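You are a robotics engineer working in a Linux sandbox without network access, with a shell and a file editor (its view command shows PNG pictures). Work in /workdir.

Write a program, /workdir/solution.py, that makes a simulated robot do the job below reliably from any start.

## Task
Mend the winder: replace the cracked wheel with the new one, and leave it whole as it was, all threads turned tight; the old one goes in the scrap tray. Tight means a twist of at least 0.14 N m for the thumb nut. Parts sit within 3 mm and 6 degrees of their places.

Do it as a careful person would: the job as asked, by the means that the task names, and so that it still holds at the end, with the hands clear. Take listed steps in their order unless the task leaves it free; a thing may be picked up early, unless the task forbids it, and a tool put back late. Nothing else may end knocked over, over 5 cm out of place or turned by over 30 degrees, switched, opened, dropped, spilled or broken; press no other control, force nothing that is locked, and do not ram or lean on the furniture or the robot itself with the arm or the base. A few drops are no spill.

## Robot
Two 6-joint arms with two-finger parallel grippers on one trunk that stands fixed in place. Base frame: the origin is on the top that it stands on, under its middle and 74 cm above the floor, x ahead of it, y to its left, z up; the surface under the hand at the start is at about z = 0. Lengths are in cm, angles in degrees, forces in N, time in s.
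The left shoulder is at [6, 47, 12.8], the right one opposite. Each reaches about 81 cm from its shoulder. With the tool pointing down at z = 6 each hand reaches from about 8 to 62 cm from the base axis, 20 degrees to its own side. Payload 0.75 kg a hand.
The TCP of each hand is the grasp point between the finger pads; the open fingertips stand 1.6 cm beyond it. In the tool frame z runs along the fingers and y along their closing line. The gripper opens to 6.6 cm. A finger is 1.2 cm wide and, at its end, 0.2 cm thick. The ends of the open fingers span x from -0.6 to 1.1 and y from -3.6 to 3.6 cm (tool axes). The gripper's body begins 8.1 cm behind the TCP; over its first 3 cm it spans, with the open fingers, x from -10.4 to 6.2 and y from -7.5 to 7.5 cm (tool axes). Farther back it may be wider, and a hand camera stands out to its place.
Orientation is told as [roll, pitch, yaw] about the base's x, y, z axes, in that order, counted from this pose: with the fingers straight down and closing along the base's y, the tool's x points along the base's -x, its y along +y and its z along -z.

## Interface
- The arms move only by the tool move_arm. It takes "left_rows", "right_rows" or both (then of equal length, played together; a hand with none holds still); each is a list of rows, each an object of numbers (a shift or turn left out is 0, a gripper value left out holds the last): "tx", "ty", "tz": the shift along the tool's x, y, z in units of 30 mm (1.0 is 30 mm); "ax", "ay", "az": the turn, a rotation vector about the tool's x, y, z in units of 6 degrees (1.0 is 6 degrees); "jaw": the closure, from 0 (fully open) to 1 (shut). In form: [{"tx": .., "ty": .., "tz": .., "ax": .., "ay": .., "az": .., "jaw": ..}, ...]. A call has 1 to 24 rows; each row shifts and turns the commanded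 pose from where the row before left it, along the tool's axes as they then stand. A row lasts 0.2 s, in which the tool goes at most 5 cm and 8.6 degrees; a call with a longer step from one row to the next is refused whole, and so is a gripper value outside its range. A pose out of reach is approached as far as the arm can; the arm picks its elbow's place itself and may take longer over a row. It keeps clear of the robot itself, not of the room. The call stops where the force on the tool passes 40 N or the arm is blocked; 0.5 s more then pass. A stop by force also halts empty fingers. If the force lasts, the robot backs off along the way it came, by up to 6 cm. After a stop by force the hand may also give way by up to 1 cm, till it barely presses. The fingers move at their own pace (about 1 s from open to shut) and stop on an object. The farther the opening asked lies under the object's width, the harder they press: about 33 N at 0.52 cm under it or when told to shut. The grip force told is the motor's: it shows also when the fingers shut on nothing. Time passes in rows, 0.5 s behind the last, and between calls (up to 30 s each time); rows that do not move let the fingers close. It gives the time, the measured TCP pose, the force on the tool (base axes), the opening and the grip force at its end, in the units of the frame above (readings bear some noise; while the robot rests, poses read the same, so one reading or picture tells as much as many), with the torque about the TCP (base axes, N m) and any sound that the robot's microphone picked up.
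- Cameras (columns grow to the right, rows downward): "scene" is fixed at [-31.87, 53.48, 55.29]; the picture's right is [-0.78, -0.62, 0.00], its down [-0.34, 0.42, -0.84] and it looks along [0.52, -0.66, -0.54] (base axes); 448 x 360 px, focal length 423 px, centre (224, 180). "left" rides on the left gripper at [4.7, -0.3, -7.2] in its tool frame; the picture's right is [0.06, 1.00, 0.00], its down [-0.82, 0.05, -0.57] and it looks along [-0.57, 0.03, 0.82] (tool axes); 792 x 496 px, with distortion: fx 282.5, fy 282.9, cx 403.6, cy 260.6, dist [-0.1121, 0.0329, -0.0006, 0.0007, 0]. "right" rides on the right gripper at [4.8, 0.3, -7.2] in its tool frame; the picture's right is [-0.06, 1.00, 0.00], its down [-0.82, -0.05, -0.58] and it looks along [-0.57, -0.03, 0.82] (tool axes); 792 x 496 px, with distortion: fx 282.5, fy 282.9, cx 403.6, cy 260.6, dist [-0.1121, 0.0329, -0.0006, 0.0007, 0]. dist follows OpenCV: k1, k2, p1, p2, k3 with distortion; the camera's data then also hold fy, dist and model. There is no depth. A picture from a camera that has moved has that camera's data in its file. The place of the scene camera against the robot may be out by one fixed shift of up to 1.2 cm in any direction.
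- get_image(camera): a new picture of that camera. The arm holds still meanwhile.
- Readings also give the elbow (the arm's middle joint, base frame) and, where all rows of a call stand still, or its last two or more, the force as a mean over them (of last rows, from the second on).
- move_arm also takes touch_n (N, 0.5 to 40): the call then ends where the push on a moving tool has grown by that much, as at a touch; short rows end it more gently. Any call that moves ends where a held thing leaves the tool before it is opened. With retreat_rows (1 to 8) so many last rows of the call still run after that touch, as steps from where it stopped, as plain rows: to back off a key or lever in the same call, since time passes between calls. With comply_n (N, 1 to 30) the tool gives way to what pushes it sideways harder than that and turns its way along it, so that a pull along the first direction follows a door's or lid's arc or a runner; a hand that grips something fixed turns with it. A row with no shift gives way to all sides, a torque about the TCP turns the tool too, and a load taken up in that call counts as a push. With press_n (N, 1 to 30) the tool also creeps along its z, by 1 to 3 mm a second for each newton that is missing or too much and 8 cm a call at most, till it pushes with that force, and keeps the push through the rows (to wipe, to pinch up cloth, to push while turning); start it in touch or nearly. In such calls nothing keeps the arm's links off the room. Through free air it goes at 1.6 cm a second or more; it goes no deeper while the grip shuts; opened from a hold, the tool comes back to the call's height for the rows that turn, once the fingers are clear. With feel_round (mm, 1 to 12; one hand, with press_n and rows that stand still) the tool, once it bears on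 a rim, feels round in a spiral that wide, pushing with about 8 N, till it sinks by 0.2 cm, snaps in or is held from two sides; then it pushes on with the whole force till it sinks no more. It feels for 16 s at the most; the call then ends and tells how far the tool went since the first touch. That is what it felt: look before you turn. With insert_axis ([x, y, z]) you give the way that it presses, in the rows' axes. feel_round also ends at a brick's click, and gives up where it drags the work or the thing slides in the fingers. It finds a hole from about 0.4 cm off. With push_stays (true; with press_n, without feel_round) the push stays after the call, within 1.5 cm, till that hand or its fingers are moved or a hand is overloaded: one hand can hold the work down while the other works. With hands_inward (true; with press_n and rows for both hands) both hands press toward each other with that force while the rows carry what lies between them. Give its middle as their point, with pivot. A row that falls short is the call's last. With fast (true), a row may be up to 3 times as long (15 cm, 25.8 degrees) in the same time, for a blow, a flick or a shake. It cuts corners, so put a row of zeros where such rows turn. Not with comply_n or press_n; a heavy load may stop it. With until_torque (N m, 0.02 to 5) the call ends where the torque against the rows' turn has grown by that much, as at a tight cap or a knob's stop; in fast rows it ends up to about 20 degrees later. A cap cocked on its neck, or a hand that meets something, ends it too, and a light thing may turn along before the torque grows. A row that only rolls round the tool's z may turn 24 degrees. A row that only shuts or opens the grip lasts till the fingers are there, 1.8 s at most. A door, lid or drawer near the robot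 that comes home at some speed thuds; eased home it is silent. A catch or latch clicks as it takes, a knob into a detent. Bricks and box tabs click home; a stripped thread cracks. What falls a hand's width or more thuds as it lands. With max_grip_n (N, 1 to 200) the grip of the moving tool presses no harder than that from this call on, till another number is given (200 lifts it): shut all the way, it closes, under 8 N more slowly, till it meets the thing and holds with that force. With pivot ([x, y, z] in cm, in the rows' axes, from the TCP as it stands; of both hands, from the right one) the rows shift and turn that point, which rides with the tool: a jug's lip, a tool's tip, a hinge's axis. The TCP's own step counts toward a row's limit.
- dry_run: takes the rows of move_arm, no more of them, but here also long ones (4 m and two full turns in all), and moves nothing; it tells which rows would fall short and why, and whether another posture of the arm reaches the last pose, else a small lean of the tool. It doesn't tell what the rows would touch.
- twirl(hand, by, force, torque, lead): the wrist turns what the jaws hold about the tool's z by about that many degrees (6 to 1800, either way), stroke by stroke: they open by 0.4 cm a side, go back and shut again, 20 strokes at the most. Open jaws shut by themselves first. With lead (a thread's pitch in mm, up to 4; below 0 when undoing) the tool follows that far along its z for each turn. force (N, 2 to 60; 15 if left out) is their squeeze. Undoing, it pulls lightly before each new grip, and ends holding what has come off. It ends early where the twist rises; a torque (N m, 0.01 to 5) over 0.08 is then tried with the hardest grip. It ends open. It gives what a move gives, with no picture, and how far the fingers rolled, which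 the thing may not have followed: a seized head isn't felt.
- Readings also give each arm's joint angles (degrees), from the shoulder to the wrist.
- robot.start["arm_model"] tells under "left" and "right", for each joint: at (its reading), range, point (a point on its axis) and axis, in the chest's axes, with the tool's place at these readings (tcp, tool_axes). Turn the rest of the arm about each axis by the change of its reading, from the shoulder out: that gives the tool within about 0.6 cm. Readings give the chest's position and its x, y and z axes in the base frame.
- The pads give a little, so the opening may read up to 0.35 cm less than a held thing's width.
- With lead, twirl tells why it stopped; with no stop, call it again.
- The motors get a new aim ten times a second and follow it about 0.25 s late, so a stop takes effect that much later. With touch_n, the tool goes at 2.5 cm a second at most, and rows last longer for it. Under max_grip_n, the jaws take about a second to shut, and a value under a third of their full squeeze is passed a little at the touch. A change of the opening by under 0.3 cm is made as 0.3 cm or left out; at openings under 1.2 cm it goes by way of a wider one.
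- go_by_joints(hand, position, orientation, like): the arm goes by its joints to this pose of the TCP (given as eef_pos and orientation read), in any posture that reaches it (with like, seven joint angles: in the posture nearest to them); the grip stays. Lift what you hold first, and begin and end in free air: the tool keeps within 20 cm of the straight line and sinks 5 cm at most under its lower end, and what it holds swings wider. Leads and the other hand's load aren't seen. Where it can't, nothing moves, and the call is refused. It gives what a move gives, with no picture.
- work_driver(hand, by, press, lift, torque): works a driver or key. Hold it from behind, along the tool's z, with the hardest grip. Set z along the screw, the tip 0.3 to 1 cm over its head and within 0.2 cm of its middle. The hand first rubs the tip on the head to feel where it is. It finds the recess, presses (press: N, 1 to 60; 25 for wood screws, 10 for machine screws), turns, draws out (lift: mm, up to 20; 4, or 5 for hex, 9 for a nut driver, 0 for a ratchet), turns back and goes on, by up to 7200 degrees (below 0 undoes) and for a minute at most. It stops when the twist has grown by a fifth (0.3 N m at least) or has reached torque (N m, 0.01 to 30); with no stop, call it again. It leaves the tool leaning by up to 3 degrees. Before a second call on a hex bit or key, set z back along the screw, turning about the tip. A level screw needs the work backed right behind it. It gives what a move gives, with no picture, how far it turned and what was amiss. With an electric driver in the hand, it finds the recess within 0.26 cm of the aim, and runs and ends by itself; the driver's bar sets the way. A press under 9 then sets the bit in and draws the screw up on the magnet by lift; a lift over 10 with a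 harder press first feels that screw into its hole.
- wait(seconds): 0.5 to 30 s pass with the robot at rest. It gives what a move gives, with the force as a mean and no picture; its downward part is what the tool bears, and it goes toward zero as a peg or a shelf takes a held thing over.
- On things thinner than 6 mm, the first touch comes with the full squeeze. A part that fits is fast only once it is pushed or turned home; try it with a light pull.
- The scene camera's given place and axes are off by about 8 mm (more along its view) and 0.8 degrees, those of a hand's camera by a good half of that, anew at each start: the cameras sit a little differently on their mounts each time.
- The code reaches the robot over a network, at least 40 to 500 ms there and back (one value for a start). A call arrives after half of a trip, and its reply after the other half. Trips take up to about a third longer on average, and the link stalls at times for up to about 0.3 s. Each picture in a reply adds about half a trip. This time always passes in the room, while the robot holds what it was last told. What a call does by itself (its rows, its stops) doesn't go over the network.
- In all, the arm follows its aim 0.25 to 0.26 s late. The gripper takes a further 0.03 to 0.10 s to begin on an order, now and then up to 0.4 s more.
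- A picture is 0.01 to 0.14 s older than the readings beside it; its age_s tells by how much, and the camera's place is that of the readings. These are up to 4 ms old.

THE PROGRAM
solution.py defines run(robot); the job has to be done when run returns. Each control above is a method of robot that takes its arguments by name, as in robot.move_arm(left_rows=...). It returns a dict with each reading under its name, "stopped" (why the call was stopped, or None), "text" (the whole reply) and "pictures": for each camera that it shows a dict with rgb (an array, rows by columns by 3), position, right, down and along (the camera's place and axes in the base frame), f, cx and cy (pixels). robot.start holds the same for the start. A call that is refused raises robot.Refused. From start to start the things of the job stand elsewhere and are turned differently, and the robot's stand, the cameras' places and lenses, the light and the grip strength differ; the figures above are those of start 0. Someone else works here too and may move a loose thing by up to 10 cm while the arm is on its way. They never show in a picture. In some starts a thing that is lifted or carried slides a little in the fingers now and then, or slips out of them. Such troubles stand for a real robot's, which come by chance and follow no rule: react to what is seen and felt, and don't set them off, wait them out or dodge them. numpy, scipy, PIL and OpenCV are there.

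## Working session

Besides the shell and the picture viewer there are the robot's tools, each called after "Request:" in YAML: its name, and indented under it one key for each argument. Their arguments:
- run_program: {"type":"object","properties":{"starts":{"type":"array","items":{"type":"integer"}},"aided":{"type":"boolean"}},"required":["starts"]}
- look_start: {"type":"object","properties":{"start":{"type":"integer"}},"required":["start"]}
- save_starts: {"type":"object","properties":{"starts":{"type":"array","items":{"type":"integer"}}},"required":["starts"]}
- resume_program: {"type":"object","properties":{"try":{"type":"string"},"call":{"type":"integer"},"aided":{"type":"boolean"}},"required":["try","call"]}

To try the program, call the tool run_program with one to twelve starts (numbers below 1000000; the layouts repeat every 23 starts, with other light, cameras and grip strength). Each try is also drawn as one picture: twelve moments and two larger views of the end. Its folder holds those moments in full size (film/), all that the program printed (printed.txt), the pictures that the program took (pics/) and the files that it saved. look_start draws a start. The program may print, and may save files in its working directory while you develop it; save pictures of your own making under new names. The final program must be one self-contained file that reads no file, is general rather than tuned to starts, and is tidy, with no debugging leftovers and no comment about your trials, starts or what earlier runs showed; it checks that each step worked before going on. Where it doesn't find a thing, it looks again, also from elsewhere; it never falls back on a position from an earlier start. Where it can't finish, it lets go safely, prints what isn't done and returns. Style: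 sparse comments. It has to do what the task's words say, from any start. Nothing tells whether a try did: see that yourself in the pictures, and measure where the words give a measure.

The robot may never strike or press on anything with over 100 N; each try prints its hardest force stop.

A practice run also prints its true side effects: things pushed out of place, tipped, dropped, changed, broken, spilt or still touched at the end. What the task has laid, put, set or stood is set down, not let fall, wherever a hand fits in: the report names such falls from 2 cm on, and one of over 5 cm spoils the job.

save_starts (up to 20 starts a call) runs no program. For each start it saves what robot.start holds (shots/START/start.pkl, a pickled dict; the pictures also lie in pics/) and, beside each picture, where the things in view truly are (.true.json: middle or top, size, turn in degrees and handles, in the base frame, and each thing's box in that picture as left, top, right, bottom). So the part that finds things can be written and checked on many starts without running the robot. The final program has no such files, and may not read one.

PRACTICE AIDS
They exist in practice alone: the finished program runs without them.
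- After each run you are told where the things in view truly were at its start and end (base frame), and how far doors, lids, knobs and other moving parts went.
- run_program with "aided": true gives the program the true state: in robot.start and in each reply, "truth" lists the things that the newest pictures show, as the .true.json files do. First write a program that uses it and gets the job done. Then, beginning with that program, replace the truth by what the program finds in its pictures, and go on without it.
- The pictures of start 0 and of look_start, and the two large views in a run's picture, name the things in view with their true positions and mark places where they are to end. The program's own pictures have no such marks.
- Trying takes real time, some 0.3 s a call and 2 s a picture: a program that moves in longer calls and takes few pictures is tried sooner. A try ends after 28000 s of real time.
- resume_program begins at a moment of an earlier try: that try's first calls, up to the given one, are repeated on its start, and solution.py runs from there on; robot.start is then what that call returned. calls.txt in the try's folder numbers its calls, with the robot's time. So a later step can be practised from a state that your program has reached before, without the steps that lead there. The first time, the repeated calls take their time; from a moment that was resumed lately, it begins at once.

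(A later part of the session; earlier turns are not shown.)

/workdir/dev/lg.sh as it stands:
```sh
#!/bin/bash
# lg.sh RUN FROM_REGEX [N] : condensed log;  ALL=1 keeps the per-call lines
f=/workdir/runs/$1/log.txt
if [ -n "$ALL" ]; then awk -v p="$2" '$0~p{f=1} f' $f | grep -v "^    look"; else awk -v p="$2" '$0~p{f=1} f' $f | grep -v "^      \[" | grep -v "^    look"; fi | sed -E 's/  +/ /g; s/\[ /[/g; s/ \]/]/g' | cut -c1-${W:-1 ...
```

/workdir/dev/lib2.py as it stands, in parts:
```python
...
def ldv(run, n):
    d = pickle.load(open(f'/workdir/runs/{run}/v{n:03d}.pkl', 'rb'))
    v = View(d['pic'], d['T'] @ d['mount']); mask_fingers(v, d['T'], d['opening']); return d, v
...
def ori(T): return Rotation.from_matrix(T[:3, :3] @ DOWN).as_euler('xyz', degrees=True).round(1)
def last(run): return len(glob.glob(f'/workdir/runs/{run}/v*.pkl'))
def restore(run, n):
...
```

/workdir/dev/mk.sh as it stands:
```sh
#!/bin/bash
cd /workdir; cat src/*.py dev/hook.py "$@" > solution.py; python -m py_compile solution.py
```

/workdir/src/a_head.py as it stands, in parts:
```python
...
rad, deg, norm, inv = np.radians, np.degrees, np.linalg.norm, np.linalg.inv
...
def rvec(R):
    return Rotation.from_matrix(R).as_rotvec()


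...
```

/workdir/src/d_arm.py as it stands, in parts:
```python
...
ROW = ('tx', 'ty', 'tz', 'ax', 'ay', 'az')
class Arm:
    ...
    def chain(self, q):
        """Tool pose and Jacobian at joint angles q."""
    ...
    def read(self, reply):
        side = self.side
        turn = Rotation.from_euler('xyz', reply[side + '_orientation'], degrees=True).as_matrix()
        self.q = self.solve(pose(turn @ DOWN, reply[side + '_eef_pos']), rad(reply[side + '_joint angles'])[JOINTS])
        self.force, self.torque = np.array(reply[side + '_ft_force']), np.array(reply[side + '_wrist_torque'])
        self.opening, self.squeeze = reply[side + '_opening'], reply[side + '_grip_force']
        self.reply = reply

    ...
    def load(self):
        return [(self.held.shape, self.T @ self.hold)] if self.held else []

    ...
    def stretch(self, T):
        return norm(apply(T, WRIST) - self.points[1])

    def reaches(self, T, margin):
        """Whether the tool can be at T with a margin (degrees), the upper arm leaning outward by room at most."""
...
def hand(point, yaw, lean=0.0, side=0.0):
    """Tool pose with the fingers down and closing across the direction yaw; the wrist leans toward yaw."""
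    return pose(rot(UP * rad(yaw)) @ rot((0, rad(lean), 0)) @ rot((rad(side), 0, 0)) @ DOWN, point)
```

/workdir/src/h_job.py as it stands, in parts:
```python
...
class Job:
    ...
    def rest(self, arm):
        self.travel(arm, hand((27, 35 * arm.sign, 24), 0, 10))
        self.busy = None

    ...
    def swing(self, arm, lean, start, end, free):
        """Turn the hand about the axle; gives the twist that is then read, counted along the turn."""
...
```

Request:
run_program:
  starts: [112,113,114,115,116,117,118,119,120,121,122,123]
  aided: true

```text
start 112: the program ran to its end; ended at 455 s after 292 calls; force stops 0; side effects: none; picture: runs/023_start112/film.png
truly, at the start (base frame, cm): bobbin winder middle [15.7, -3.1, 3.8], turned -68.0 degrees; new wheel middle [13.7, -31.9, 2.5], turned 44.0 degrees; bearing bridge middle [14.6, -0.3, 4.1], turned -68.0 degrees; crank middle [14.4, 0.2, 7.2], turned -68.0 degrees; thumb nut middle [14.6, -0.3, 7.0], turned -68.0 degrees; cracked wheel middle [14.6, -0.3, 3.5], turned -68.0 degrees; scrap tray top [12.3, 22.4, 0.4], turned -108.0 degrees; winder leaflet middle [40.8, -2.2, 13.3], turned -81.0 degrees; spare wheel board middle [17.2, -25.7, 1.0], turned -72.0 degrees; scrap tray middle [12.3, 22.4, 1.3], turned -108.0 degrees
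truly, at the end (base frame, cm): bobbin winder middle [15.7, -3.1, 3.8], turned -68.0 degrees; new wheel middle [13.6, -32.9, 2.4], turned 46.0 degrees; bearing bridge middle [36.8, 41.8, 0.5], turned -90.0 degrees; crank middle [32.8, -35.6, 1.9], turned -78.0 degrees; cracked wheel middle [12.2, 22.6, 2.1], turned -109.0 degrees; scrap tray top [12.3, 22.4, 0.4], turned -108.0 degrees; spare wheel board middle [17.2, -25.7, 1.0], turned -72.0 degrees; scrap tray middle [12.3, 22.4, 1.3], turned -108.0 degrees; winder leaflet middle [40.8, -2.2, 13.3], turned -81.0 degrees
Trying again: the new wheel slipped out
Trying again: the right arm was stopped: out of reach
Trying again: the right arm was stopped: out of reach
Trying again: the right arm was stopped: out of reach
Trying again: the fingers met something over the new wheel
Trying again: the right arm was stopped: out of reach
Trying again: the right arm was stopped: out of reach
Not done: the new wheel could not be brought to its place

start 113: the program ran to its end; ended at 836 s after 510 calls; force stops 0; side effects: none; picture: runs/023_start113/film.png
truly, at the start (base frame, cm): bobbin winder middle [18.5, -0.7, 3.8], turned -81.0 degrees; new wheel middle [20.7, -22.4, 2.3], turned -164.0 degrees; bearing bridge middle [18.0, 2.3, 4.1], turned -81.0 degrees; crank middle [17.9, 2.8, 7.2], turned -81.0 degrees; thumb nut middle [18.0, 2.3, 7.0], turned -81.0 degrees; cracked wheel middle [18.0, 2.3, 3.5], turned -81.0 degrees; scrap tray top [15.1, 27.2, 0.4], turned -101.0 degrees; winder leaflet middle [38.9, 2.1, 13.3], turned -87.0 degrees; scrap tray middle [15.1, 27.2, 1.3], turned -101.0 degrees; spare wheel board middle [13.7, -24.3, 1.0], turned -64.0 degrees
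truly, at the end (base frame, cm): bobbin winder middle [18.5, -0.7, 3.8], turned -81.0 degrees; new wheel middle [18.0, 2.3, 3.5], turned -145.0 degrees; bearing bridge middle [18.0, 2.4, 4.1], turned -81.0 degrees; crank middle [17.9, 2.8, 7.2], turned -81.0 degrees; thumb nut middle [18.0, 2.3, 7.0], turned -32.0 degrees; cracked wheel middle [15.3, 27.4, 2.1], turned -80.0 degrees; scrap tray top [15.1, 27.2, 0.4], turned -101.0 degrees; scrap tray middle [15.1, 27.2, 1.3], turned -101.0 degrees; spare wheel board middle [13.6, -24.3, 1.0], turned -64.0 degrees; winder leaflet middle [38.9, 2.1, 13.3], turned -87.0 degrees
Trying again: the thumb nut is not seen in the hand
The winder is mended and the cracked wheel is in the scrap tray.

start 114: the program ran to its end; ended at 996 s after 625 calls; force stops 0; side effects: none; picture: runs/023_start114/film.png
truly, at the start (base frame, cm): bobbin winder middle [16.6, -4.2, 3.8], turned -58.0 degrees; new wheel middle [24.6, -27.5, 2.5], turned -15.0 degrees; bearing bridge middle [15.0, -1.7, 4.1], turned -58.0 degrees; crank middle [14.7, -1.2, 7.2], turned -58.0 degrees; thumb nut middle [15.0, -1.7, 7.0], turned -58.0 degrees; cracked wheel middle [15.0, -1.7, 3.5], turned -58.0 degrees; scrap tray top [14.5, 16.8, 0.4], turned -83.0 degrees; winder leaflet middle [46.0, -2.0, 13.3], turned -98.0 degrees; spare wheel board middle [19.8, -26.0, 1.0], turned -102.0 degrees; scrap tray middle [14.5, 16.8, 1.3], turned -83.0 degrees
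truly, at the end (base frame, cm): bobbin winder middle [16.6, -4.2, 3.8], turned -58.0 degrees; new wheel middle [15.0, -1.7, 3.5], turned -4.0 degrees; bearing bridge middle [14.9, -1.6, 4.1], turned -58.0 degrees; crank middle [14.7, -1.3, 7.2], turned -58.0 degrees; thumb nut middle [15.0, -1.7, 7.0], turned -134.0 degrees; cracked wheel middle [14.2, 16.9, 2.1], turned -68.0 degrees; scrap tray top [14.5, 16.8, 0.4], turned -83.0 degrees; spare wheel board middle [19.8, -26.0, 1.0], turned -102.0 degrees; scrap tray middle [14.5, 16.8, 1.3], turned -83.0 degrees; winder leaflet middle [46.0, -2.0, 13.3], turned -98.0 degrees; folded teal t-shirt middle [30.6, 72.6, 3.0], turned -89.0 degrees; folded teal t-shirt middle [31.2, 73.2, 1.0], turned -91.0 degrees
The winder is mended and the cracked wheel is in the scrap tray.

start 115: the program ran to its end; ended at 643 s after 438 calls; force stops 0; side effects: none; picture: runs/023_start115/film.png
truly, at the start (base frame, cm): bobbin winder middle [18.2, -2.5, 3.8], turned -94.0 degrees; new wheel middle [18.9, -24.2, 2.5], turned -16.0 degrees; bearing bridge middle [18.4, 0.5, 4.1], turned -94.0 degrees; crank middle [18.4, 1.1, 7.2], turned -94.0 degrees; thumb nut middle [18.4, 0.5, 7.0], turned -94.0 degrees; cracked wheel middle [18.4, 0.5, 3.5], turned -94.0 degrees; scrap tray top [14.7, 21.3, 0.4], turned -63.0 degrees; winder leaflet middle [39.1, -4.1, 13.3], turned -97.0 degrees; scrap tray middle [14.7, 21.3, 1.3], turned -63.0 degrees; spare wheel board middle [14.9, -21.3, 1.0], turned -106.0 degrees
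truly, at the end (base frame, cm): bobbin winder middle [18.2, -2.4, 3.8], turned -94.0 degrees; new wheel middle [18.4, 0.6, 3.5], turned 13.0 degrees; bearing bridge middle [18.4, 0.6, 4.1], turned -94.0 degrees; crank middle [18.4, 1.0, 7.2], turned -93.0 degrees; thumb nut middle [18.4, 0.6, 7.0], turned -91.0 degrees; cracked wheel middle [14.5, 22.1, 2.1], turned -92.0 degrees; scrap tray top [14.7, 21.3, 0.4], turned -63.0 degrees; scrap tray middle [14.7, 21.3, 1.3], turned -63.0 degrees; spare wheel board middle [14.9, -21.3, 1.0], turned -106.0 degrees; winder leaflet middle [39.1, -4.1, 13.3], turned -97.0 degrees
The winder is mended and the cracked wheel is in the scrap tray.

start 116: the program ran to its end; ended at 880 s after 527 calls; force stops 0; side effects: none; picture: runs/023_start116/film.png
truly, at the start (base frame, cm): bobbin winder middle [14.8, 2.6, 3.8], turned -101.0 degrees; new wheel middle [18.9, -15.8, 2.5], turned 39.0 degrees; bearing bridge middle [15.4, 5.5, 4.1], turned -101.0 degrees; crank middle [15.5, 6.0, 7.2], turned -101.0 degrees; thumb nut middle [15.4, 5.5, 7.0], turned -101.0 degrees; cracked wheel middle [15.4, 5.5, 3.5], turned -101.0 degrees; scrap tray top [15.4, 24.7, 0.4], turned -91.0 degrees; winder leaflet middle [39.0, -0.7, 13.3], turned -93.0 degrees; scrap tray middle [15.4, 24.7, 1.3], turned -91.0 degrees; spare wheel board middle [13.2, -19.2, 1.0], turned -99.0 degrees
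truly, at the end (base frame, cm): bobbin winder middle [14.8, 2.6, 3.8], turned -101.0 degrees; new wheel middle [15.4, 5.5, 3.5], turned -103.0 degrees; bearing bridge middle [15.3, 5.6, 4.1], turned -101.0 degrees; crank middle [15.5, 6.1, 7.2], turned -102.0 degrees; thumb nut middle [15.4, 5.5, 7.0], turned 131.0 degrees; cracked wheel middle [15.2, 24.9, 2.1], turned -101.0 degrees; scrap tray top [15.4, 24.7, 0.4], turned -91.0 degrees; scrap tray middle [15.4, 24.7, 1.3], turned -91.0 degrees; spare wheel board middle [13.2, -19.2, 1.0], turned -99.0 degrees; winder leaflet middle [39.0, -0.7, 13.3], turned -93.0 degrees
Trying again: the thumb nut is not seen in the hand
While clearing up: the thumb nut is not seen in the hand
While clearing up: the thumb nut is not seen in the hand
Trying again: the thumb nut has slid too far
The winder is mended and the cracked wheel is in the scrap tray.

start 117: the program ran to its end; ended at 598 s after 384 calls; force stops 0; side effects: none; picture: runs/023_start117/film.png
truly, at the start (base frame, cm): bobbin winder middle [18.5, -1.8, 3.8], turned -108.0 degrees; new wheel middle [13.3, -30.4, 2.5], turned 159.0 degrees; bearing bridge middle [19.4, 1.1, 4.1], turned -108.0 degrees; crank middle [19.6, 1.6, 7.2], turned -108.0 degrees; thumb nut middle [19.4, 1.1, 7.0], turned -108.0 degrees; cracked wheel middle [19.4, 1.1, 3.5], turned -108.0 degrees; scrap tray top [17.1, 20.5, 0.4], turned -106.0 degrees; winder leaflet middle [42.8, -3.5, 13.3], turned -90.0 degrees; scrap tray middle [17.1, 20.5, 1.3], turned -106.0 degrees; spare wheel board middle [18.5, -31.2, 1.0], turned -106.0 degrees
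truly, at the end (base frame, cm): bobbin winder middle [18.5, -1.8, 3.8], turned -108.0 degrees; new wheel middle [19.4, 1.1, 3.5], turned 112.0 degrees; bearing bridge middle [19.5, 1.1, 4.1], turned -108.0 degrees; crank middle [19.6, 1.6, 7.2], turned -108.0 degrees; thumb nut middle [19.4, 1.1, 7.0], turned -102.0 degrees; cracked wheel middle [16.9, 20.8, 2.1], turned -110.0 degrees; scrap tray top [17.1, 20.5, 0.4], turned -106.0 degrees; spare wheel board middle [18.5, -31.2, 1.0], turned -106.0 degrees; scrap tray middle [17.1, 20.5, 1.3], turned -106.0 degrees; winder leaflet middle [42.8, -3.5, 13.3], turned -90.0 degrees; folded teal t-shirt middle [30.6, 72.6, 3.0], turned -89.0 degrees; folded teal t-shirt middle [31.2, 73.2, 1.0], turned -91.0 degrees
The winder is mended and the cracked wheel is in the scrap tray.

start 118: the program ran to its end; ended at 519 s after 386 calls; force stops 0; side effects: none; picture: runs/023_start118/film.png
truly, at the start (base frame, cm): bobbin winder middle [17.9, -1.6, 3.8], turned -126.0 degrees; new wheel middle [16.5, -33.0, 2.4], turned -142.0 degrees; bearing bridge middle [19.7, 0.8, 4.1], turned -126.0 degrees; crank middle [20.0, 1.2, 7.2], turned -126.0 degrees; thumb nut middle [19.7, 0.8, 7.0], turned -126.0 degrees; cracked wheel middle [19.7, 0.8, 3.5], turned -126.0 degrees; scrap tray top [21.9, 21.5, 0.4], turned -116.0 degrees; winder leaflet middle [46.3, -6.7, 13.3], turned -82.0 degrees; scrap tray middle [21.9, 21.5, 1.3], turned -116.0 degrees; spare wheel board middle [20.1, -26.0, 1.0], turned -75.0 degrees
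truly, at the end (base frame, cm): bobbin winder middle [17.9, -1.6, 3.8], turned -126.0 degrees; new wheel middle [19.7, 0.9, 3.5], turned -160.0 degrees; bearing bridge middle [19.7, 0.8, 4.1], turned -126.0 degrees; crank middle [20.0, 1.3, 7.2], turned -126.0 degrees; thumb nut middle [19.7, 0.9, 7.0], turned -128.0 degrees; cracked wheel middle [22.1, 21.7, 2.1], turned -129.0 degrees; scrap tray top [21.9, 21.5, 0.4], turned -116.0 degrees; spare wheel board middle [20.1, -26.0, 1.0], turned -75.0 degrees; scrap tray middle [21.9, 21.5, 1.3], turned -116.0 degrees; winder leaflet middle [46.3, -6.7, 13.3], turned -82.0 degrees; folded teal t-shirt middle [30.6, 72.6, 3.0], turned -89.0 degrees; folded teal t-shirt middle [31.2, 73.1, 1.0], turned -91.0 degrees
The winder is mended and the cracked wheel is in the scrap tray.

start 119: the program ran to its end; ended at 1006 s after 677 calls; force stops 0; side effects: none; picture: runs/023_start119/film.png
truly, at the start (base frame, cm): bobbin winder middle [13.0, 0.2, 3.8], turned -86.0 degrees; new wheel middle [15.0, -24.4, 2.5], turned 163.0 degrees; bearing bridge middle [12.8, 3.2, 4.1], turned -86.0 degrees; crank middle [12.8, 3.7, 7.2], turned -86.0 degrees; thumb nut middle [12.8, 3.2, 7.0], turned -86.0 degrees; cracked wheel middle [12.8, 3.2, 3.5], turned -86.0 degrees; scrap tray top [17.9, 27.9, 0.4], turned -121.0 degrees; winder leaflet middle [43.4, -4.6, 13.3], turned -85.0 degrees; scrap tray middle [17.9, 27.9, 1.3], turned -121.0 degrees; spare wheel board middle [19.5, -22.8, 1.0], turned -102.0 degrees
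truly, at the end (base frame, cm): bobbin winder middle [13.0, 0.2, 3.8], turned -86.0 degrees; new wheel middle [12.8, 3.2, 3.5], turned 149.0 degrees; bearing bridge middle [12.8, 3.2, 4.1], turned -86.0 degrees; crank middle [12.8, 3.8, 7.2], turned -86.0 degrees; thumb nut middle [12.8, 3.2, 7.0], turned -93.0 degrees; cracked wheel middle [17.7, 28.1, 2.1], turned -92.0 degrees; scrap tray top [17.9, 27.9, 0.4], turned -121.0 degrees; scrap tray middle [17.9, 27.9, 1.3], turned -121.0 degrees; spare wheel board middle [19.5, -22.8, 1.0], turned -102.0 degrees; winder leaflet middle [43.4, -4.6, 13.3], turned -85.0 degrees
Trying again: the thumb nut is not seen in the hand
While clearing up: the thumb nut is not seen in the hand
The winder is mended and the cracked wheel is in the scrap tray.

start 120: the program ran to its end; ended at 913 s after 565 calls; force stops 0; side effects: none; picture: runs/023_start120/film.png
truly, at the start (base frame, cm): bobbin winder middle [17.5, 3.0, 3.8], turned -85.0 degrees; new wheel middle [19.1, -24.7, 2.5], turned -63.0 degrees; bearing bridge middle [17.2, 6.0, 4.1], turned -85.0 degrees; crank middle [17.2, 6.5, 7.2], turned -85.0 degrees; thumb nut middle [17.2, 6.0, 7.0], turned -85.0 degrees; cracked wheel middle [17.2, 6.0, 3.5], turned -85.0 degrees; scrap tray top [14.1, 25.7, 0.4], turned -108.0 degrees; winder leaflet middle [39.0, -2.5, 13.3], turned -88.0 degrees; spare wheel board middle [15.7, -18.8, 1.0], turned -103.0 degrees; scrap tray middle [14.1, 25.7, 1.3], turned -108.0 degrees
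truly, at the end (base frame, cm): bobbin winder middle [17.5, 3.0, 3.8], turned -85.0 degrees; new wheel middle [17.2, 6.0, 3.5], turned -112.0 degrees; bearing bridge middle [17.3, 6.1, 4.1], turned -85.0 degrees; crank middle [17.2, 6.5, 7.2], turned -86.0 degrees; thumb nut middle [17.2, 6.0, 7.0], turned -178.0 degrees; cracked wheel middle [14.2, 25.9, 2.1], turned -79.0 degrees; scrap tray top [14.1, 25.7, 0.4], turned -108.0 degrees; scrap tray middle [14.1, 25.7, 1.3], turned -108.0 degrees; spare wheel board middle [15.7, -18.8, 1.0], turned -103.0 degrees; winder leaflet middle [39.0, -2.5, 13.3], turned -88.0 degrees
Trying again: the thumb nut is not seen in the hand
While clearing up: the thumb nut is not seen in the hand
Trying again: the bearing bridge slipped out
The winder is mended and the cracked wheel is in the scrap tray.

start 121: the program ran to its end; ended at 617 s after 422 calls; force stops 0; side effects: none; picture: runs/023_start121/film.png
truly, at the start (base frame, cm): bobbin winder middle [23.2, -7.2, 3.8], turned -100.0 degrees; new wheel middle [23.9, -28.9, 2.5], turned 33.0 degrees; bearing bridge middle [23.7, -4.3, 4.1], turned -100.0 degrees; crank middle [23.8, -3.8, 7.2], turned -100.0 degrees; thumb nut middle [23.7, -4.3, 7.0], turned -100.0 degrees; cracked wheel middle [23.7, -4.3, 3.5], turned -100.0 degrees; scrap tray top [13.0, 14.5, 0.4], turned -107.0 degrees; winder leaflet middle [45.2, -8.6, 13.3], turned -96.0 degrees; spare wheel board middle [19.5, -30.3, 1.0], turned -95.0 degrees; scrap tray middle [13.0, 14.5, 1.3], turned -107.0 degrees
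truly, at the end (base frame, cm): bobbin winder middle [23.2, -7.3, 3.8], turned -100.0 degrees; new wheel middle [23.7, -4.4, 3.5], turned 61.0 degrees; bearing bridge middle [23.6, -4.3, 4.1], turned -100.0 degrees; crank middle [23.7, -3.8, 7.2], turned -101.0 degrees; thumb nut middle [23.7, -4.3, 7.0], turned 100.0 degrees; cracked wheel middle [13.4, 14.5, 2.1], turned 169.0 degrees; scrap tray top [13.0, 14.5, 0.4], turned -107.0 degrees; spare wheel board middle [19.5, -30.3, 1.0], turned -95.0 degrees; scrap tray middle [13.0, 14.5, 1.3], turned -107.0 degrees; winder leaflet middle [45.2, -8.6, 13.3], turned -96.0 degrees; folded teal t-shirt middle [30.6, 72.6, 3.0], turned -89.0 degrees; folded teal t-shirt middle [31.2, 73.2, 1.0], turned -91.0 degrees
Trying again: the thumb nut is not seen in the hand
While clearing up: the thumb nut is not seen in the hand
The winder is mended and the cracked wheel is in the scrap tray.

start 122: the program ran to its end; ended at 520 s after 289 calls; force stops 0; side effects: none; picture: runs/023_start122/film.png
truly, at the start (base frame, cm): bobbin winder middle [17.1, -8.1, 3.8], turned -72.0 degrees; new wheel middle [14.5, -34.2, 2.4], turned 77.0 degrees; bearing bridge middle [16.2, -5.3, 4.1], turned -72.0 degrees; crank middle [16.1, -4.8, 7.2], turned -72.0 degrees; thumb nut middle [16.2, -5.3, 7.0], turned -72.0 degrees; cracked wheel middle [16.2, -5.3, 3.5], turned -72.0 degrees; scrap tray top [21.1, 16.1, 0.4], turned -106.0 degrees; winder leaflet middle [43.9, -4.0, 13.3], turned -100.0 degrees; scrap tray middle [21.1, 16.1, 1.3], turned -106.0 degrees; spare wheel board middle [21.5, -28.8, 1.0], turned -95.0 degrees
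truly, at the end (base frame, cm): bobbin winder middle [17.1, -8.1, 3.8], turned -72.0 degrees; new wheel middle [14.5, -34.2, 2.4], turned 77.0 degrees; bearing bridge middle [24.6, 32.0, 0.5], turned -89.0 degrees; crank middle [29.7, -44.4, 1.9], turned -14.0 degrees; thumb nut middle [40.6, -38.4, 0.8], turned 5.0 degrees; cracked wheel middle [20.8, 16.3, 2.1], turned -127.0 degrees; scrap tray top [21.1, 16.1, 0.4], turned -106.0 degrees; spare wheel board middle [21.5, -28.8, 1.0], turned -95.0 degrees; scrap tray middle [21.1, 16.1, 1.3], turned -106.0 degrees; winder leaflet middle [43.9, -4.0, 13.3], turned -100.0 degrees; folded teal t-shirt middle [30.6, 72.6, 3.0], turned -89.0 degrees; folded teal t-shirt middle [31.2, 73.2, 1.0], turned -91.0 degrees
Trying again: the fingers met something over the new wheel
Trying again: the fingers met something over the new wheel
Trying again: the fingers met something over the new wheel
Trying again: the fingers met something over the new wheel
Trying again: the fingers met something over the new wheel
Trying again: the fingers met something over the new wheel
Trying again: the fingers met something over the new wheel
Not done: the new wheel could not be brought to its place

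start 123: the program ran to its end; ended at 591 s after 465 calls; force stops 0; side effects: none; picture: runs/023_start123/film.png
truly, at the start (base frame, cm): bobbin winder middle [19.2, -1.9, 3.8], turned -92.0 degrees; new wheel middle [16.8, -27.9, 2.5], turned 121.0 degrees; bearing bridge middle [19.3, 1.1, 4.1], turned -92.0 degrees; crank middle [19.3, 1.6, 7.2], turned -92.0 degrees; thumb nut middle [19.3, 1.1, 7.0], turned -92.0 degrees; cracked wheel middle [19.3, 1.1, 3.5], turned -92.0 degrees; scrap tray top [8.6, 21.7, 0.4], turned -95.0 degrees; winder leaflet middle [40.8, 2.6, 13.3], turned -93.0 degrees; spare wheel board middle [17.1, -21.8, 1.0], turned -64.0 degrees; scrap tray middle [8.6, 21.7, 1.3], turned -95.0 degrees
truly, at the end (base frame, cm): bobbin winder middle [19.2, -1.8, 3.8], turned -92.0 degrees; new wheel middle [19.3, 1.1, 3.5], turned 10.0 degrees; bearing bridge middle [19.2, 1.2, 4.1], turned -92.0 degrees; crank middle [19.3, 1.7, 7.2], turned -91.0 degrees; thumb nut middle [19.3, 1.2, 7.0], turned -164.0 degrees; cracked wheel middle [8.4, 21.9, 2.1], turned -125.0 degrees; scrap tray top [8.6, 21.7, 0.4], turned -95.0 degrees; spare wheel board middle [17.1, -21.8, 1.0], turned -64.0 degrees; scrap tray middle [8.6, 21.7, 1.3], turned -95.0 degrees; winder leaflet middle [40.8, 2.6, 13.3], turned -93.0 degrees
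The winder is mended and the cracked wheel is in the scrap tray.
```

```bash
cd /workdir; ALL=1 W=150 dev/lg.sh 023_start122 'PUT_ON new' 32; echo; W=170 dev/lg.sh 023_start112 'PUT_ON new' 50
```

```text
PUT_ON new wheel t=428
 plan new wheel ('right', array([1.7, 5.4, 0.3])) 0.3s
 CLOSE_IN right new wheel t=428
 [432] l [26.79 35.14 24.01] [-0.4 10. -0.1] F [-0.8 -0.8 -3.2] Mz 0.06 op 3.84 0.1 
 [434] r [14.56 -34.45 7.64] [2.1 4.6 0.5] F [3.6 1.5 1.2] Mz 0.09 op 3.6 0.1 
 [435] r [14.45 -34.38 7.58] [2.1 4.5 0.3] F [4.3 2.1 -0.2] Mz 0.04 op 3.91 0.1 
 refit new wheel 0.99/164 True [15.02 -34.4 0.59] [2. -9.3 -0.] TRUE [14.5 -34.2 -0.2] yaw 77 tilt 9
 [436] r [14.57 -34.68 6.64] [1.5 5.6 0.4] F [0. 1.6 2.9] Mz -0.03 op 3.91 0.1 
 refit new wheel 0.99/159 True [15.03 -34.41 0.62] [2.1 -9.2 0.] TRUE [14.5 -34.2 -0.2] yaw 77 tilt 9
 [438] r [14.56 -34.67 7.12] [2.3 5.3 0.8] F [-1.7 0.9 -4.7] Mz -0.03 op 3.91 0.2 
 [439] r [14.68 -34.67 6.75] [1.8 6.3 0.7] F [-1.1 -1.9 0.3] Mz 0.05 op 3.91 0.0 
 [440] r [14.69 -34.7 7.16] [2.3 5.2 0.1] F [2.7 2.6 -0.7] Mz 0.01 op 3.91 0.0 
 [442] r [14.69 -34.77 6.54] [1.9 6. 0.3] F [-0.1 -0.6 2.2] Mz 0.04 op 3.91 0.1 right hand out of reach, approached as far as the arm can: row 3 (row 
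 [443] r [14.68 -34.78 6.53] [1.9 6. 0.3] F [1.1 -0.2 2.3] Mz 0.01 op 3.91 0.0 right hand out of reach, approached as far as the arm can: row 1 (row 1
 lower right 4.5 10.0 touched True dz 2.26 
!! MISS in close_in : the fingers met something over the new wheel
RECOVER t=443
 [444] r [14.7 -34.75 6.52] [2. 5.9 0.3] F [1.7 2.4 1.8] Mz 0.02 op 4.9 0.1 
 [445] r [14.59 -34.88 7.58] [1.8 6.1 0.5] F [-0.4 0.2 -4.7] Mz 0.06 op 4.9 0.0 
PUT_ON new wheel t=445
 plan new wheel ('right', array([2.1, 5.8, 0.6])) 0.2s
 CLOSE_IN right new wheel t=445
 [446] r [14.62 -34.61 7.49] [1.8 5.9 0.2] F [-0.1 -4.2 -0.4] Mz 0.11 op 4.9 0.2 
 [448] r [14.57 -34.55 7.49] [1.8 5.9 0.1] F [-0.3 -2.8 -2.2] Mz 0.03 op 3.91 0.0 
 refit new wheel 1.00/165 True [15.01 -34.39 0.59] [2.1 -9.1 0.] TRUE [14.5 -34.2 -0.2] yaw 77 tilt 9
 [449] r [14.48 -34.73 6.75] [1.7 6.4 0.8] F [-0.7 1.4 2.1] Mz -0.09 op 3.91 0.0 
 refit new wheel 0.99/158 True [15.04 -34.35 0.66] [2.3 -9.3 0.] TRUE [14.5 -34.2 -0.2] yaw 77 tilt 9
 [451] r [14.68 -34.58 7.18] [2.8 5.2 1.] F [0.3 -0.8 -4.4] Mz 0.04 op 3.91 0.1 
 [452] r [14.69 -34.62 6.81] [1.9 6. 0.4] F [1.4 -0.6 2.3] Mz 0.11 op 3.91 0.1 
 [453] r [14.61 -34.51 7.07] [2.5 5.3 0.8] F [4.3 1.8 0.1] Mz 0.03 op 3.91 0.1 
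 [455] r [14.64 -34.6 6.27] [1.9 5.8 0.5] F [-1.1 1.4 3.1] Mz -0.01 op 3.91 0.1 right hand out of reach, approached as far as the arm can: row 3 (row 
 [456] r [14.63 -34.61 6.25] [1.9 5.8 0.5] F [-1.3 2.2 3.2] Mz -0.04 op 3.91 0.0 right hand out of reach, approached as far as the arm can: row 1 (row

PUT_ON new wheel t=396
 plan new wheel ('right', array([0., 29., 10.])) 0.9s
 CLOSE_IN right new wheel t=396
 refit new wheel 0.95/152 True [12.94 -31.7 0.7] [0. 0. 0.] TRUE [13.7 -31.9 0.8] yaw 44 tilt 0
 refit new wheel 0.98/154 True [12.91 -31.7 0.71] [0. 0. 0.] TRUE [13.7 -31.9 0.8] yaw 44 tilt 0
 lower right 4.3 10.0 touched False dz -0.00 
 TAKE right new wheel t=409
!! MISS in take : the new wheel slipped out
RECOVER t=412
FIND new wheel t=413
 search new wheel 20.0 0.97/194 0.97/194 0.97/194 0.21/43 True [13.12 -32.52 0.64] [7.6 -5. -0.3] TRUE [13.6 -32.9 -0.2] yaw 46 tilt 10
PUT_ON new wheel t=415
 plan new wheel None 0.7s
 plan new wheel ('right', array([10.7, 34.4, -13.7])) 0.8s
 CLOSE_IN right new wheel t=415
 refit new wheel 0.97/156 True [12.99 -32.57 0.62] [7.9 -4.8 -0.2] TRUE [13.6 -32.9 -0.2] yaw 46 tilt 10
!! MISS in close_in : the right arm was stopped: out of reach 0.97/156
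RECOVER t=422
PUT_ON new wheel t=424
 plan new wheel None 0.7s
 plan new wheel ('right', array([11. , 34.7, -13.4])) 0.6s
 CLOSE_IN right new wheel t=424
 refit new wheel 0.96/144 True [13.02 -32.59 0.61] [8. -4.7 -0.2] TRUE [13.6 -32.9 -0.2] yaw 46 tilt 10
!! MISS in close_in : the right arm was stopped: out of reach 0.96/144
RECOVER t=428
PUT_ON new wheel t=429
 plan new wheel None 0.7s
 plan new wheel ('right', array([11.1, 34.7, -13.3])) 0.8s
 CLOSE_IN right new wheel t=429
 refit new wheel 0.96/146 True [12.99 -32.59 0.62] [7.9 -4.6 -0.2] TRUE [13.6 -32.9 -0.2] yaw 46 tilt 10
!! MISS in close_in : the right arm was stopped: out of reach 0.96/146
RECOVER t=433
PUT_ON new wheel t=434
 plan new wheel None 0.6s
 plan new wheel ('right', array([10.2, 33.4, -3.9])) 0.5s
 CLOSE_IN right new wheel t=434
 refit new wheel 0.96/140 True [13.01 -32.54 0.59] [7.6 -4.6 -0.2] TRUE [13.6 -32.9 -0.2] yaw 46 tilt 10
 refit new wheel 0.94/139 True [12.99 -32.51 0.61] [8. -4.9 -0.2] TRUE [13.6 -32.9 -0.2] yaw 46 tilt 10
 lower right 4.1 10.0 touched True dz 2.75 
!! MISS in close_in : the fingers met something over the new wheel
RECOVER t=441
PUT_ON new wheel t=443
 plan new wheel None 0.6s
 plan new wheel ('right', array([11.1, 34.6, -13.4])) 0.6s
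 CLOSE_IN right new wheel t=443
 refit new wheel 0.97/149 True [12.99 -32.57 0.62] [7.9 -4.7 -0.2] TRUE [13.6 -32.9 -0.2] yaw 46 tilt 10
!! MISS in close_in : the right arm was stopped: out of reach 0.97/149
RECOVER t=447
PUT_ON new wheel t=448
 plan new wheel None 0.7s
```

```bash
cd /workdir; ls runs/023_start122; grep -n "out of reach" runs/023_start122/calls.txt | head -3 | cut -c1-700; grep -n "out of reach" runs/023_start112/calls.txt | head -2 | cut -c1-700; ALL=1 W=190 dev/lg.sh 023_start112 'PUT_ON new' 48 | tail -44; python3 - <<'E'
import pickle
s=pickle.load(open('/workdir/shots/7/start.pkl','rb'))
print(s['arm_model']['right']['range'])
E
```

```text
bare.pkl
calls.txt
film
film.png
log.txt
pics
printed.txt
solution.py
v001.pkl
v002.pkl
v003.pkl
v004.pkl
v005.pkl
v006.pkl
v007.pkl
v008.pkl
v009.pkl
v010.pkl
v011.pkl
v012.pkl
v013.pkl
v014.pkl
v015.pkl
v016.pkl
v017.pkl
v018.pkl
v019.pkl
v020.pkl
v021.pkl
v022.pkl
v023.pkl
v024.pkl
v025.pkl
v026.pkl
v027.pkl
v028.pkl
v029.pkl
v030.pkl
v031.pkl
v032.pkl
v033.pkl
v034.pkl
v035.pkl
v036.pkl
v037.pkl
v038.pkl
v039.pkl
v040.pkl
v041.pkl
v042.pkl
v043.pkl
v044.pkl
v045.pkl
v046.pkl
v047.pkl
v048.pkl
v049.pkl
v050.pkl
v051.pkl
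v052.pkl
v053.pkl
v054.pkl
v055.pkl
v056.pkl
v057.pkl
 [402] r [14.26 -31.64 7.56] [-0.6 29.2 9.6] F [1.4 0.3 4.] Mz -0.04 op 3.59 0.2 
 [403] r [14.1 -31.69 7.38] [-0.4 29.3 9.8] F [3.5 2.2 1.4] Mz 0.0 op 3.89 0.1 
 refit new wheel 0.95/152 True [12.94 -31.7 0.7] [0. 0. 0.] TRUE [13.7 -31.9 0.8] yaw 44 tilt 0
 [404] r [13.99 -31.5 6.72] [-0.1 29. 9.8] F [2.1 0.6 4.] Mz 0.04 op 3.89 0.1 
 refit new wheel 0.98/154 True [12.91 -31.7 0.71] [0. 0. 0.] TRUE [13.7 -31.9 0.8] yaw 44 tilt 0
 [405] r [13.94 -31.54 6.93] [0.3 28.7 10.1] F [5.2 4.5 -1.7] Mz -0.06 op 3.89 0.0 
 [406] r [13.89 -31.53 6.74] [-0. 29. 10.] F [0. -2.2 1.7] Mz 0.09 op 3.89 0.0 
 [408] r [13.88 -31.49 4.11] [-0.1 29. 9.7] F [1.5 0.2 3.4] Mz -0.03 op 3.89 0.1 
 lower right 4.3 10.0 touched False dz -0.00 
 [409] r [13.82 -31.47 4.01] [0.1 29.2 10.] F [4.3 2.3 4.1] Mz 0.09 op 2.73 22.8 
 TAKE right new wheel t=409
 [412] r [13.79 -31.52 9.25] [0.4 28.7 10.2] F [0.1 -0.6 0.6] Mz 0.02 op 0.0 0.1 stopped in row 6 (right hand): the held thing left the tool; the comma
!! MISS in take : the new wheel slipped out
RECOVER t=412
 [413] r [13.79 -31.53 9.24] [0.3 28.7 10.2] F [0.7 -1. 0.2] Mz 0.05 op 4.21 0.1 
FIND new wheel t=413
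 [415] r [22.12 -31.75 23.45] [-0.5 22.8 0.] F [-4.8 -2.5 -3.8] Mz 0.1 op 4.21 0.1 
 search new wheel 20.0 0.97/194 0.97/194 0.97/194 0.21/43 True [13.12 -32.52 0.64] [7.6 -5. -0.3] TRUE [13.6 -32.9 -0.2] yaw 46 tilt 10
PUT_ON new wheel t=415
 plan new wheel None 0.7s
 plan new wheel ('right', array([10.7, 34.4, -13.7])) 0.8s
 CLOSE_IN right new wheel t=415
 [419] r [13.85 -33.35 8.62] [11. 34. -13.2] F [0.2 1.5 2.5] Mz 0.01 op 4.21 0.1 
 [421] r [13.81 -33.33 8.48] [11.3 34.2 -13.4] F [1.4 2. 3.4] Mz 0.01 op 3.89 0.1 
 refit new wheel 0.97/156 True [12.99 -32.57 0.62] [7.9 -4.8 -0.2] TRUE [13.6 -32.9 -0.2] yaw 46 tilt 10
 [422] r [13.58 -33.46 7.42] [11.3 34.6 -13.8] F [0.4 1.4 3.6] Mz 0.0 op 3.89 0.1 right hand out of reach, approached as far as the arm can: row 2 (row 2: the arm would mee
!! MISS in close_in : the right arm was stopped: out of reach 0.97/156
RECOVER t=422
 [423] r [13.53 -33.48 7.28] [11.1 35. -13.7] F [-1.5 0.6 2.1] Mz -0.04 op 4.89 0.1 
 [424] r [13.32 -33.56 8.06] [11.3 35.3 -13.5] F [-1.8 1.3 -3.8] Mz 0.01 op 4.89 0.1 
PUT_ON new wheel t=424
 plan new wheel None 0.7s
 plan new wheel ('right', array([11. , 34.7, -13.4])) 0.6s
 CLOSE_IN right new wheel t=424
 [426] r [13.62 -33.81 8.27] [10.9 34.8 -13.7] F [-1.4 0.8 -4.5] Mz -0.01 op 4.89 0.0 
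 [427] r [13.67 -33.89 8.26] [10.7 34.6 -13.7] F [-0.7 1.7 -4.4] Mz -0.01 op 3.89 0.0 
 refit new wheel 0.96/144 True [13.02 -32.59 0.61] [8. -4.7 -0.2] TRUE [13.6 -32.9 -0.2] yaw 46 tilt 10
 [428] r [13.74 -33.84 7.73] [10.7 34.9 -13.6] F [1.3 1.2 2.9] Mz -0.02 op 3.89 0.0 right hand out of reach, approached as far as the arm can: row 1 (row 1: the arm would mee
!! MISS in close_in : the right arm was stopped: out of reach 0.96/144
RECOVER t=428
 [429] r [13.69 -33.9 7.68] [11. 35.1 -13.7] F [1.4 1.2 1.1] Mz -0.03 op 4.89 0.1 
PUT_ON new wheel t=429
 plan new wheel None 0.7s
 plan new wheel ('right', array([11.1, 34.7, -13.3])) 0.8s
[[-175.0, 175.0], [-104.0, 70.0], [0.0, 0.0], [2.0, 178.0], [-175.0, 175.0], [-105.0, 126.0], [-175.0, 175.0]]
```

```bash
cd /workdir; cat dev/lib2.py | head -40; cat dev/ov.py
```

```text
exec(open('/workdir/dev/lib.py').read())
import time, json
class Rb: pass
def arms_for(st):
    r = Rb(); r.start = pickle.load(open(f'/workdir/shots/{st % 23}/start.pkl', 'rb')); return [Arm(r, 'left'), Arm(r, 'right')]
def ldv(run, n):
    d = pickle.load(open(f'/workdir/runs/{run}/v{n:03d}.pkl', 'rb'))
    v = View(d['pic'], d['T'] @ d['mount']); mask_fingers(v, d['T'], d['opening']); return d, v
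def po(T): return f"{T[:3, 3].round(2)} {Rotation.from_matrix(T[:3, :3]).as_euler('xyz', degrees=True).round(1)}"
def ori(T): return Rotation.from_matrix(T[:3, :3] @ DOWN).as_euler('xyz', degrees=True).round(1)
def last(run): return len(glob.glob(f'/workdir/runs/{run}/v*.pkl'))
def restore(run, n):
    st = int(run.split('start')[1]); r = Rb(); r.start = pickle.load(open(f'/workdir/shots/{st % 23}/start.pkl', 'rb')); j = Job(r)
    d, v = ldv(run, n); s = j.site; s.W, s.leaflet = d['W'], d.get('leaflet'); s.bare = d['bare'] if 'bare' in d else pickle.load(open(f'/workdir/runs/{run}/bare.pkl', 'rb'))
    if 'cov' in d: s.cov = d['cov']
    for a, x in zip(j.arms, d.get('arms', [])): a.q, a.offset, a.mount, a.room = x; s.last[a] = a.q; s.wood[a] = d['wood'].get(a.side)
    a = j.arms[d['side'] == 'right']; a.q, a.offset, a.mount, a.opening = d['q'], d['offset'], d['mount'], d['opening']; v.arm, v.q = a, a.q
    j.eyes.mounted.clear()
    for p in j.eyes.things:
        p.T = d['parts'][p.name]; p.seen = p.name in d['seen'] if 'seen' in d else p.T is not None and p.name != d['held']
        if p.name in d['mounted']: j.eyes.mounted[p] = d['mounted'][p.name]
        if p.name == d['held']: a.held, a.hold = p, d['hold']
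    if s.W is not None: s.chart(j.eyes.outlines())
    return j, v, d
exec(open('/workdir/dev/lib2.py').read())
import argparse
SH = {'thumb nut': nut_shape(), 'crank': crank_shape(), 'bearing bridge': bridge_shape(), 'cracked wheel': wheel_shape(ANY, BRASS), 'new wheel': wheel_shape(DARK, STEEL), 'scrap tray': tray_shape()}
if __name__ == '__main__':
  ap = argparse.ArgumentParser(); ap.add_argument('run'); ap.add_argument('n', nargs='+', type=int); ap.add_argument('-c', type=int, default=3); ap.add_argument('-s', type=float, default=1); ap.add_argument('-b', type=int, nargs=4, default=[0,0,792,496]); ap.add_argument('-r', action='store_true')
  a = ap.parse_args(); ims = []
  for n in a.n:
    d, v = ldv(a.run, n); items = []
    try: e, _ = ldv(a.run, n + 1)
    except Exception: e = d
    if not a.r:
      if d['held']: items.append((SH[d['held']], d['T'] @ (e if e['held'] else d)['hold']))
      if d['W'] is not None: items += [(base_shape(), d['W'])] + [(SH[k], d['W'] @ T) for k, T in d['mounted'].items()]
      items += [(SH[k], T) for k, T in e['parts'].items() if T is not None and k not in d['mounted'] and k != d['held']]
    im = overlay(v, items, a.s, a.b); cv2.putText(im, str(n), (4,18), 0, .6, (255,255,0), 2); ims.append(im)
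  sheet(ims, a.c)
```

```bash
cd /workdir; tail -5 runs/023_start122/calls.txt | cut -c1-300; grep -i "meet\|reach" runs/023_start122/calls.txt runs/023_start112/calls.txt | head -3 | cut -c1-400; cat > dev/q1.py <<'E'
exec(open('/workdir/dev/lib2.py').read())
for run in ('023_start122','023_start112'):
    n=last(run)
    for k in (n-1,n):
        d,v=ldv(run,k); print(run,k,d['side'],deg(d['q']).round(1),deg(d['offset']).round(1),d['T'][:3,3].round(1),ori(d['T']))
    j,v,d=restore(run,n); a=v.arm; print('stretch',a.stretch(a.T),'swing',deg(a.swing(a.T)), a.points.round(1), a.axes.round(2))
E
python3 dev/q1.py
```

```text
285 515.7 s move_arm
286 516.8 s move_arm
287 518.0 s move_arm
288 519.0 s move_arm
289 520.3 s move_arm
023_start122 56 right [ 47.9 -31.2 149.4   7.1  64.9  48. ] [-0.5 -0.4  0.2 -0.8 -0.3 -3.2] [ 14.7 -34.6   7.6] [ 2.1  5.8 -0.1]
023_start122 57 right [ 47.9 -29.6 150.5   7.2  63.1  47.3] [-0.5 -0.4  0.2 -0.8 -0.3 -3.2] [ 14.6 -34.7   6.6] [1.4 6.3 0.3]
stretch 21.04579210650705 swing 47.4532297172358 [[  6.  -47.    8. ]
 [  6.  -47.   12.8]
 [  5.  -47.3  43.4]
 [ 24.  -42.2  46.6]
 [ 33.6 -39.7  48.3]
 [ 33.4 -39.8  37.8]] [[ 0.    0.    1.  ]
 [-0.26  0.97  0.  ]
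 [-0.26  0.97  0.  ]
 [ 0.95  0.25  0.16]
 [-0.26  0.97 -0.  ]
 [-0.02 -0.   -1.  ]]
023_start112 56 right [ 22.2 -20.5 148.8  27.2  74.2  24.3] [-0.5 -0.2 -0.2  2.5  2.4  1.1] [ 13.5 -33.7   8.4] [ 11.4  34.3 -13.6]
023_start112 57 right [ 22.2 -20.  149.2  26.9  74.4  24.2] [-0.5 -0.2 -0.2  2.5  2.4  1.1] [ 13.2 -33.9   8.1] [ 10.6  35.  -13.7]
stretch 21.845106301785002 swing 21.63604624110319 [[  6.  -47.    8. ]
 [  6.  -47.   12.8]
 [ 13.4 -42.3  42.1]
 [ 30.3 -31.5  42.3]
 [ 38.7 -26.2  42.5]
 [ 38.5 -26.3  32. ]] [[ 0.    0.    1.  ]
 [-0.54  0.84  0.  ]
 [-0.54  0.84  0.  ]
 [ 0.84  0.54  0.01]
 [-0.54  0.84 -0.  ]
 [-0.02 -0.01 -1.  ]]
```

View /workdir/runs/023_start122/film.png

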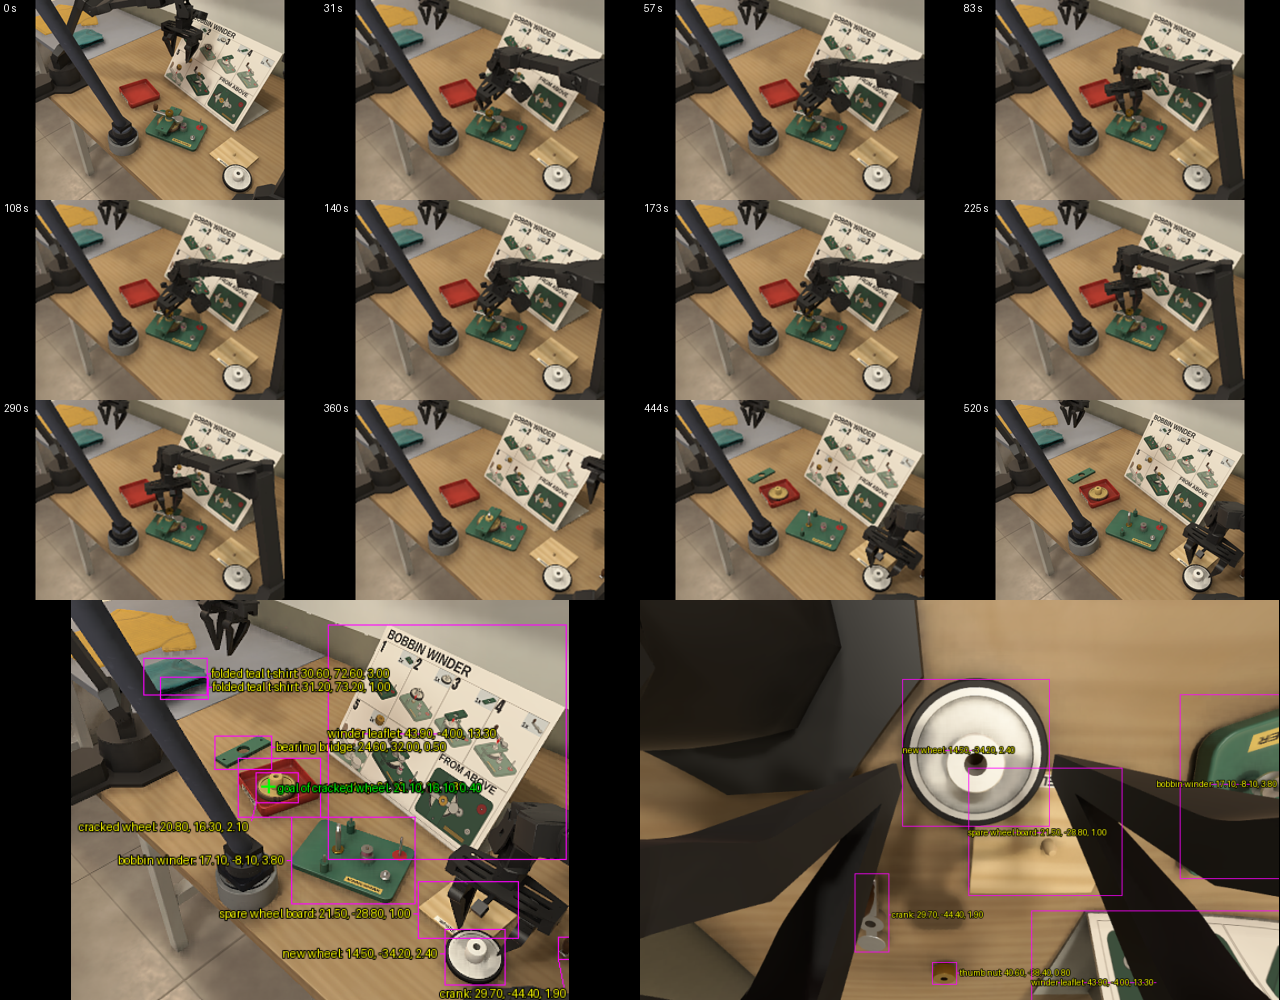

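```bash
cd /workdir; python3 - <<'E'
import json,glob
for st in range(23):
    t=json.load(open(glob.glob(f'/workdir/shots/{st}/pics/*scene*.true.json')[0]))
    L=t if isinstance(t,list) else t.get('things',t)
    w=[x for x in L if x['name']=='new wheel']
    print(st,[ (x.get('centre'),x.get('tilt')) for x in w],end='; ')
E
cat > dev/x_dry.py <<'E'

def run(robot):
    import pickle, time
    j = Job(robot); out = []; rng = np.random.default_rng(1)
    for arm in j.arms:
        j.rest(arm)
    t0 = time.time(); shown = 0
    for n in range(100000):
        if len(out) >= 1400 or time.time() - t0 > 900: break
        arm = j.arms[len(out) % 4 != 0]
        r, a = rng.uniform(9, 27), rng.uniform(-15, 85)
        p = (6 + r * np.cos(rad(a)), arm.sign * (47 - r * np.sin(rad(a))), rng.choice([2, 4.3, 8, 14, 22]))
        T = hand(p, rng.uniform(-120, 120), rng.choice([-20, 0, 0, 10, 20, 30, 42]), rng.uniform(-8, 8))
        if not arm.reaches(T, 0): continue
        step = inv(arm.chain(arm.aim)[0]) @ T
        row = dict(zip(ROW, map(float, np.r_[step[:3, 3] / 3, deg(rvec(step[:3, :3])) / 6])))
        try: text = robot.dry_run(**{arm.side + '_rows': [row]})['text']
        except robot.Refused as e: text = 'REF ' + str(e)
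        out.append((arm.side, T, text))
    pickle.dump(out, open('dry.pkl', 'wb')); print(len(out), time.time() - t0)
E
sh dev/mk.sh dev/x_dry.py
```

```text
0 [([18.9, -24.2, 2.5], 0)]; 1 [([18.9, -15.8, 2.5], 0)]; 2 [([13.3, -30.4, 2.5], 0)]; 3 [([16.5, -33.0, 2.4], 10)]; 4 [([15.0, -24.4, 2.5], 0)]; 5 [([19.1, -24.7, 2.5], 0)]; 6 [([23.9, -28.9, 2.5], 0)]; 7 [([14.5, -34.2, 2.4], 9)]; 8 [([16.8, -27.9, 2.5], 0)]; 9 [([0.2, 26.0, 2.4], 10)]; 10 [([13.2, -28.0, 2.4], 10)]; 11 [([12.8, -21.0, 2.2], 7)]; 12 [([21.2, -25.5, 2.5], 0)]; 13 [([10.5, -26.7, 2.5], 0)]; 14 [([18.6, -16.7, 2.4], 9)]; 15 [([25.6, -33.5, 1.7], 0)]; 16 [([26.2, -27.0, 2.4], 10)]; 17 [([26.4, -33.9, 2.5], 0)]; 18 [([19.3, -27.1, 2.5], 0)]; 19 [([19.9, -27.0, 2.5], 0)]; 20 [([13.7, -31.9, 2.5], 0)]; 21 [([20.7, -22.4, 2.3], 8)]; 22 [([24.6, -27.5, 2.5], 0)]; 
```

Request:
run_program:
  starts: [7]
  aided: true

```text
start 7: the program ran to its end; ended at 445 s after 1402 calls; force stops 0; side effects: none; picture: runs/024_start7/film.png
truly, at the start (base frame, cm): bobbin winder middle [17.1, -8.1, 3.8], turned -72.0 degrees; new wheel middle [14.5, -34.2, 2.4], turned 77.0 degrees; bearing bridge middle [16.2, -5.3, 4.1], turned -72.0 degrees; crank middle [16.1, -4.8, 7.2], turned -72.0 degrees; thumb nut middle [16.2, -5.3, 7.0], turned -72.0 degrees; cracked wheel middle [16.2, -5.3, 3.5], turned -72.0 degrees; scrap tray top [21.1, 16.1, 0.4], turned -106.0 degrees; winder leaflet middle [43.9, -4.0, 13.3], turned -100.0 degrees; scrap tray middle [21.1, 16.1, 1.3], turned -106.0 degrees; spare wheel board middle [21.5, -28.8, 1.0], turned -95.0 degrees
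truly, at the end (base frame, cm): bobbin winder middle [17.1, -8.1, 3.8], turned -72.0 degrees; new wheel middle [14.5, -34.2, 2.4], turned 77.0 degrees; bearing bridge middle [16.2, -5.3, 4.1], turned -72.0 degrees; crank middle [16.1, -4.8, 7.2], turned -72.0 degrees; thumb nut middle [16.2, -5.3, 7.0], turned -72.0 degrees; cracked wheel middle [16.2, -5.3, 3.5], turned -72.0 degrees; scrap tray top [21.1, 16.1, 0.4], turned -106.0 degrees; spare wheel board middle [21.5, -28.8, 1.0], turned -95.0 degrees; scrap tray middle [21.1, 16.1, 1.3], turned -106.0 degrees; winder leaflet middle [43.9, -4.0, 13.3], turned -100.0 degrees; folded teal t-shirt middle [30.6, 72.6, 3.0], turned -89.0 degrees
1400 327.48332023620605
```

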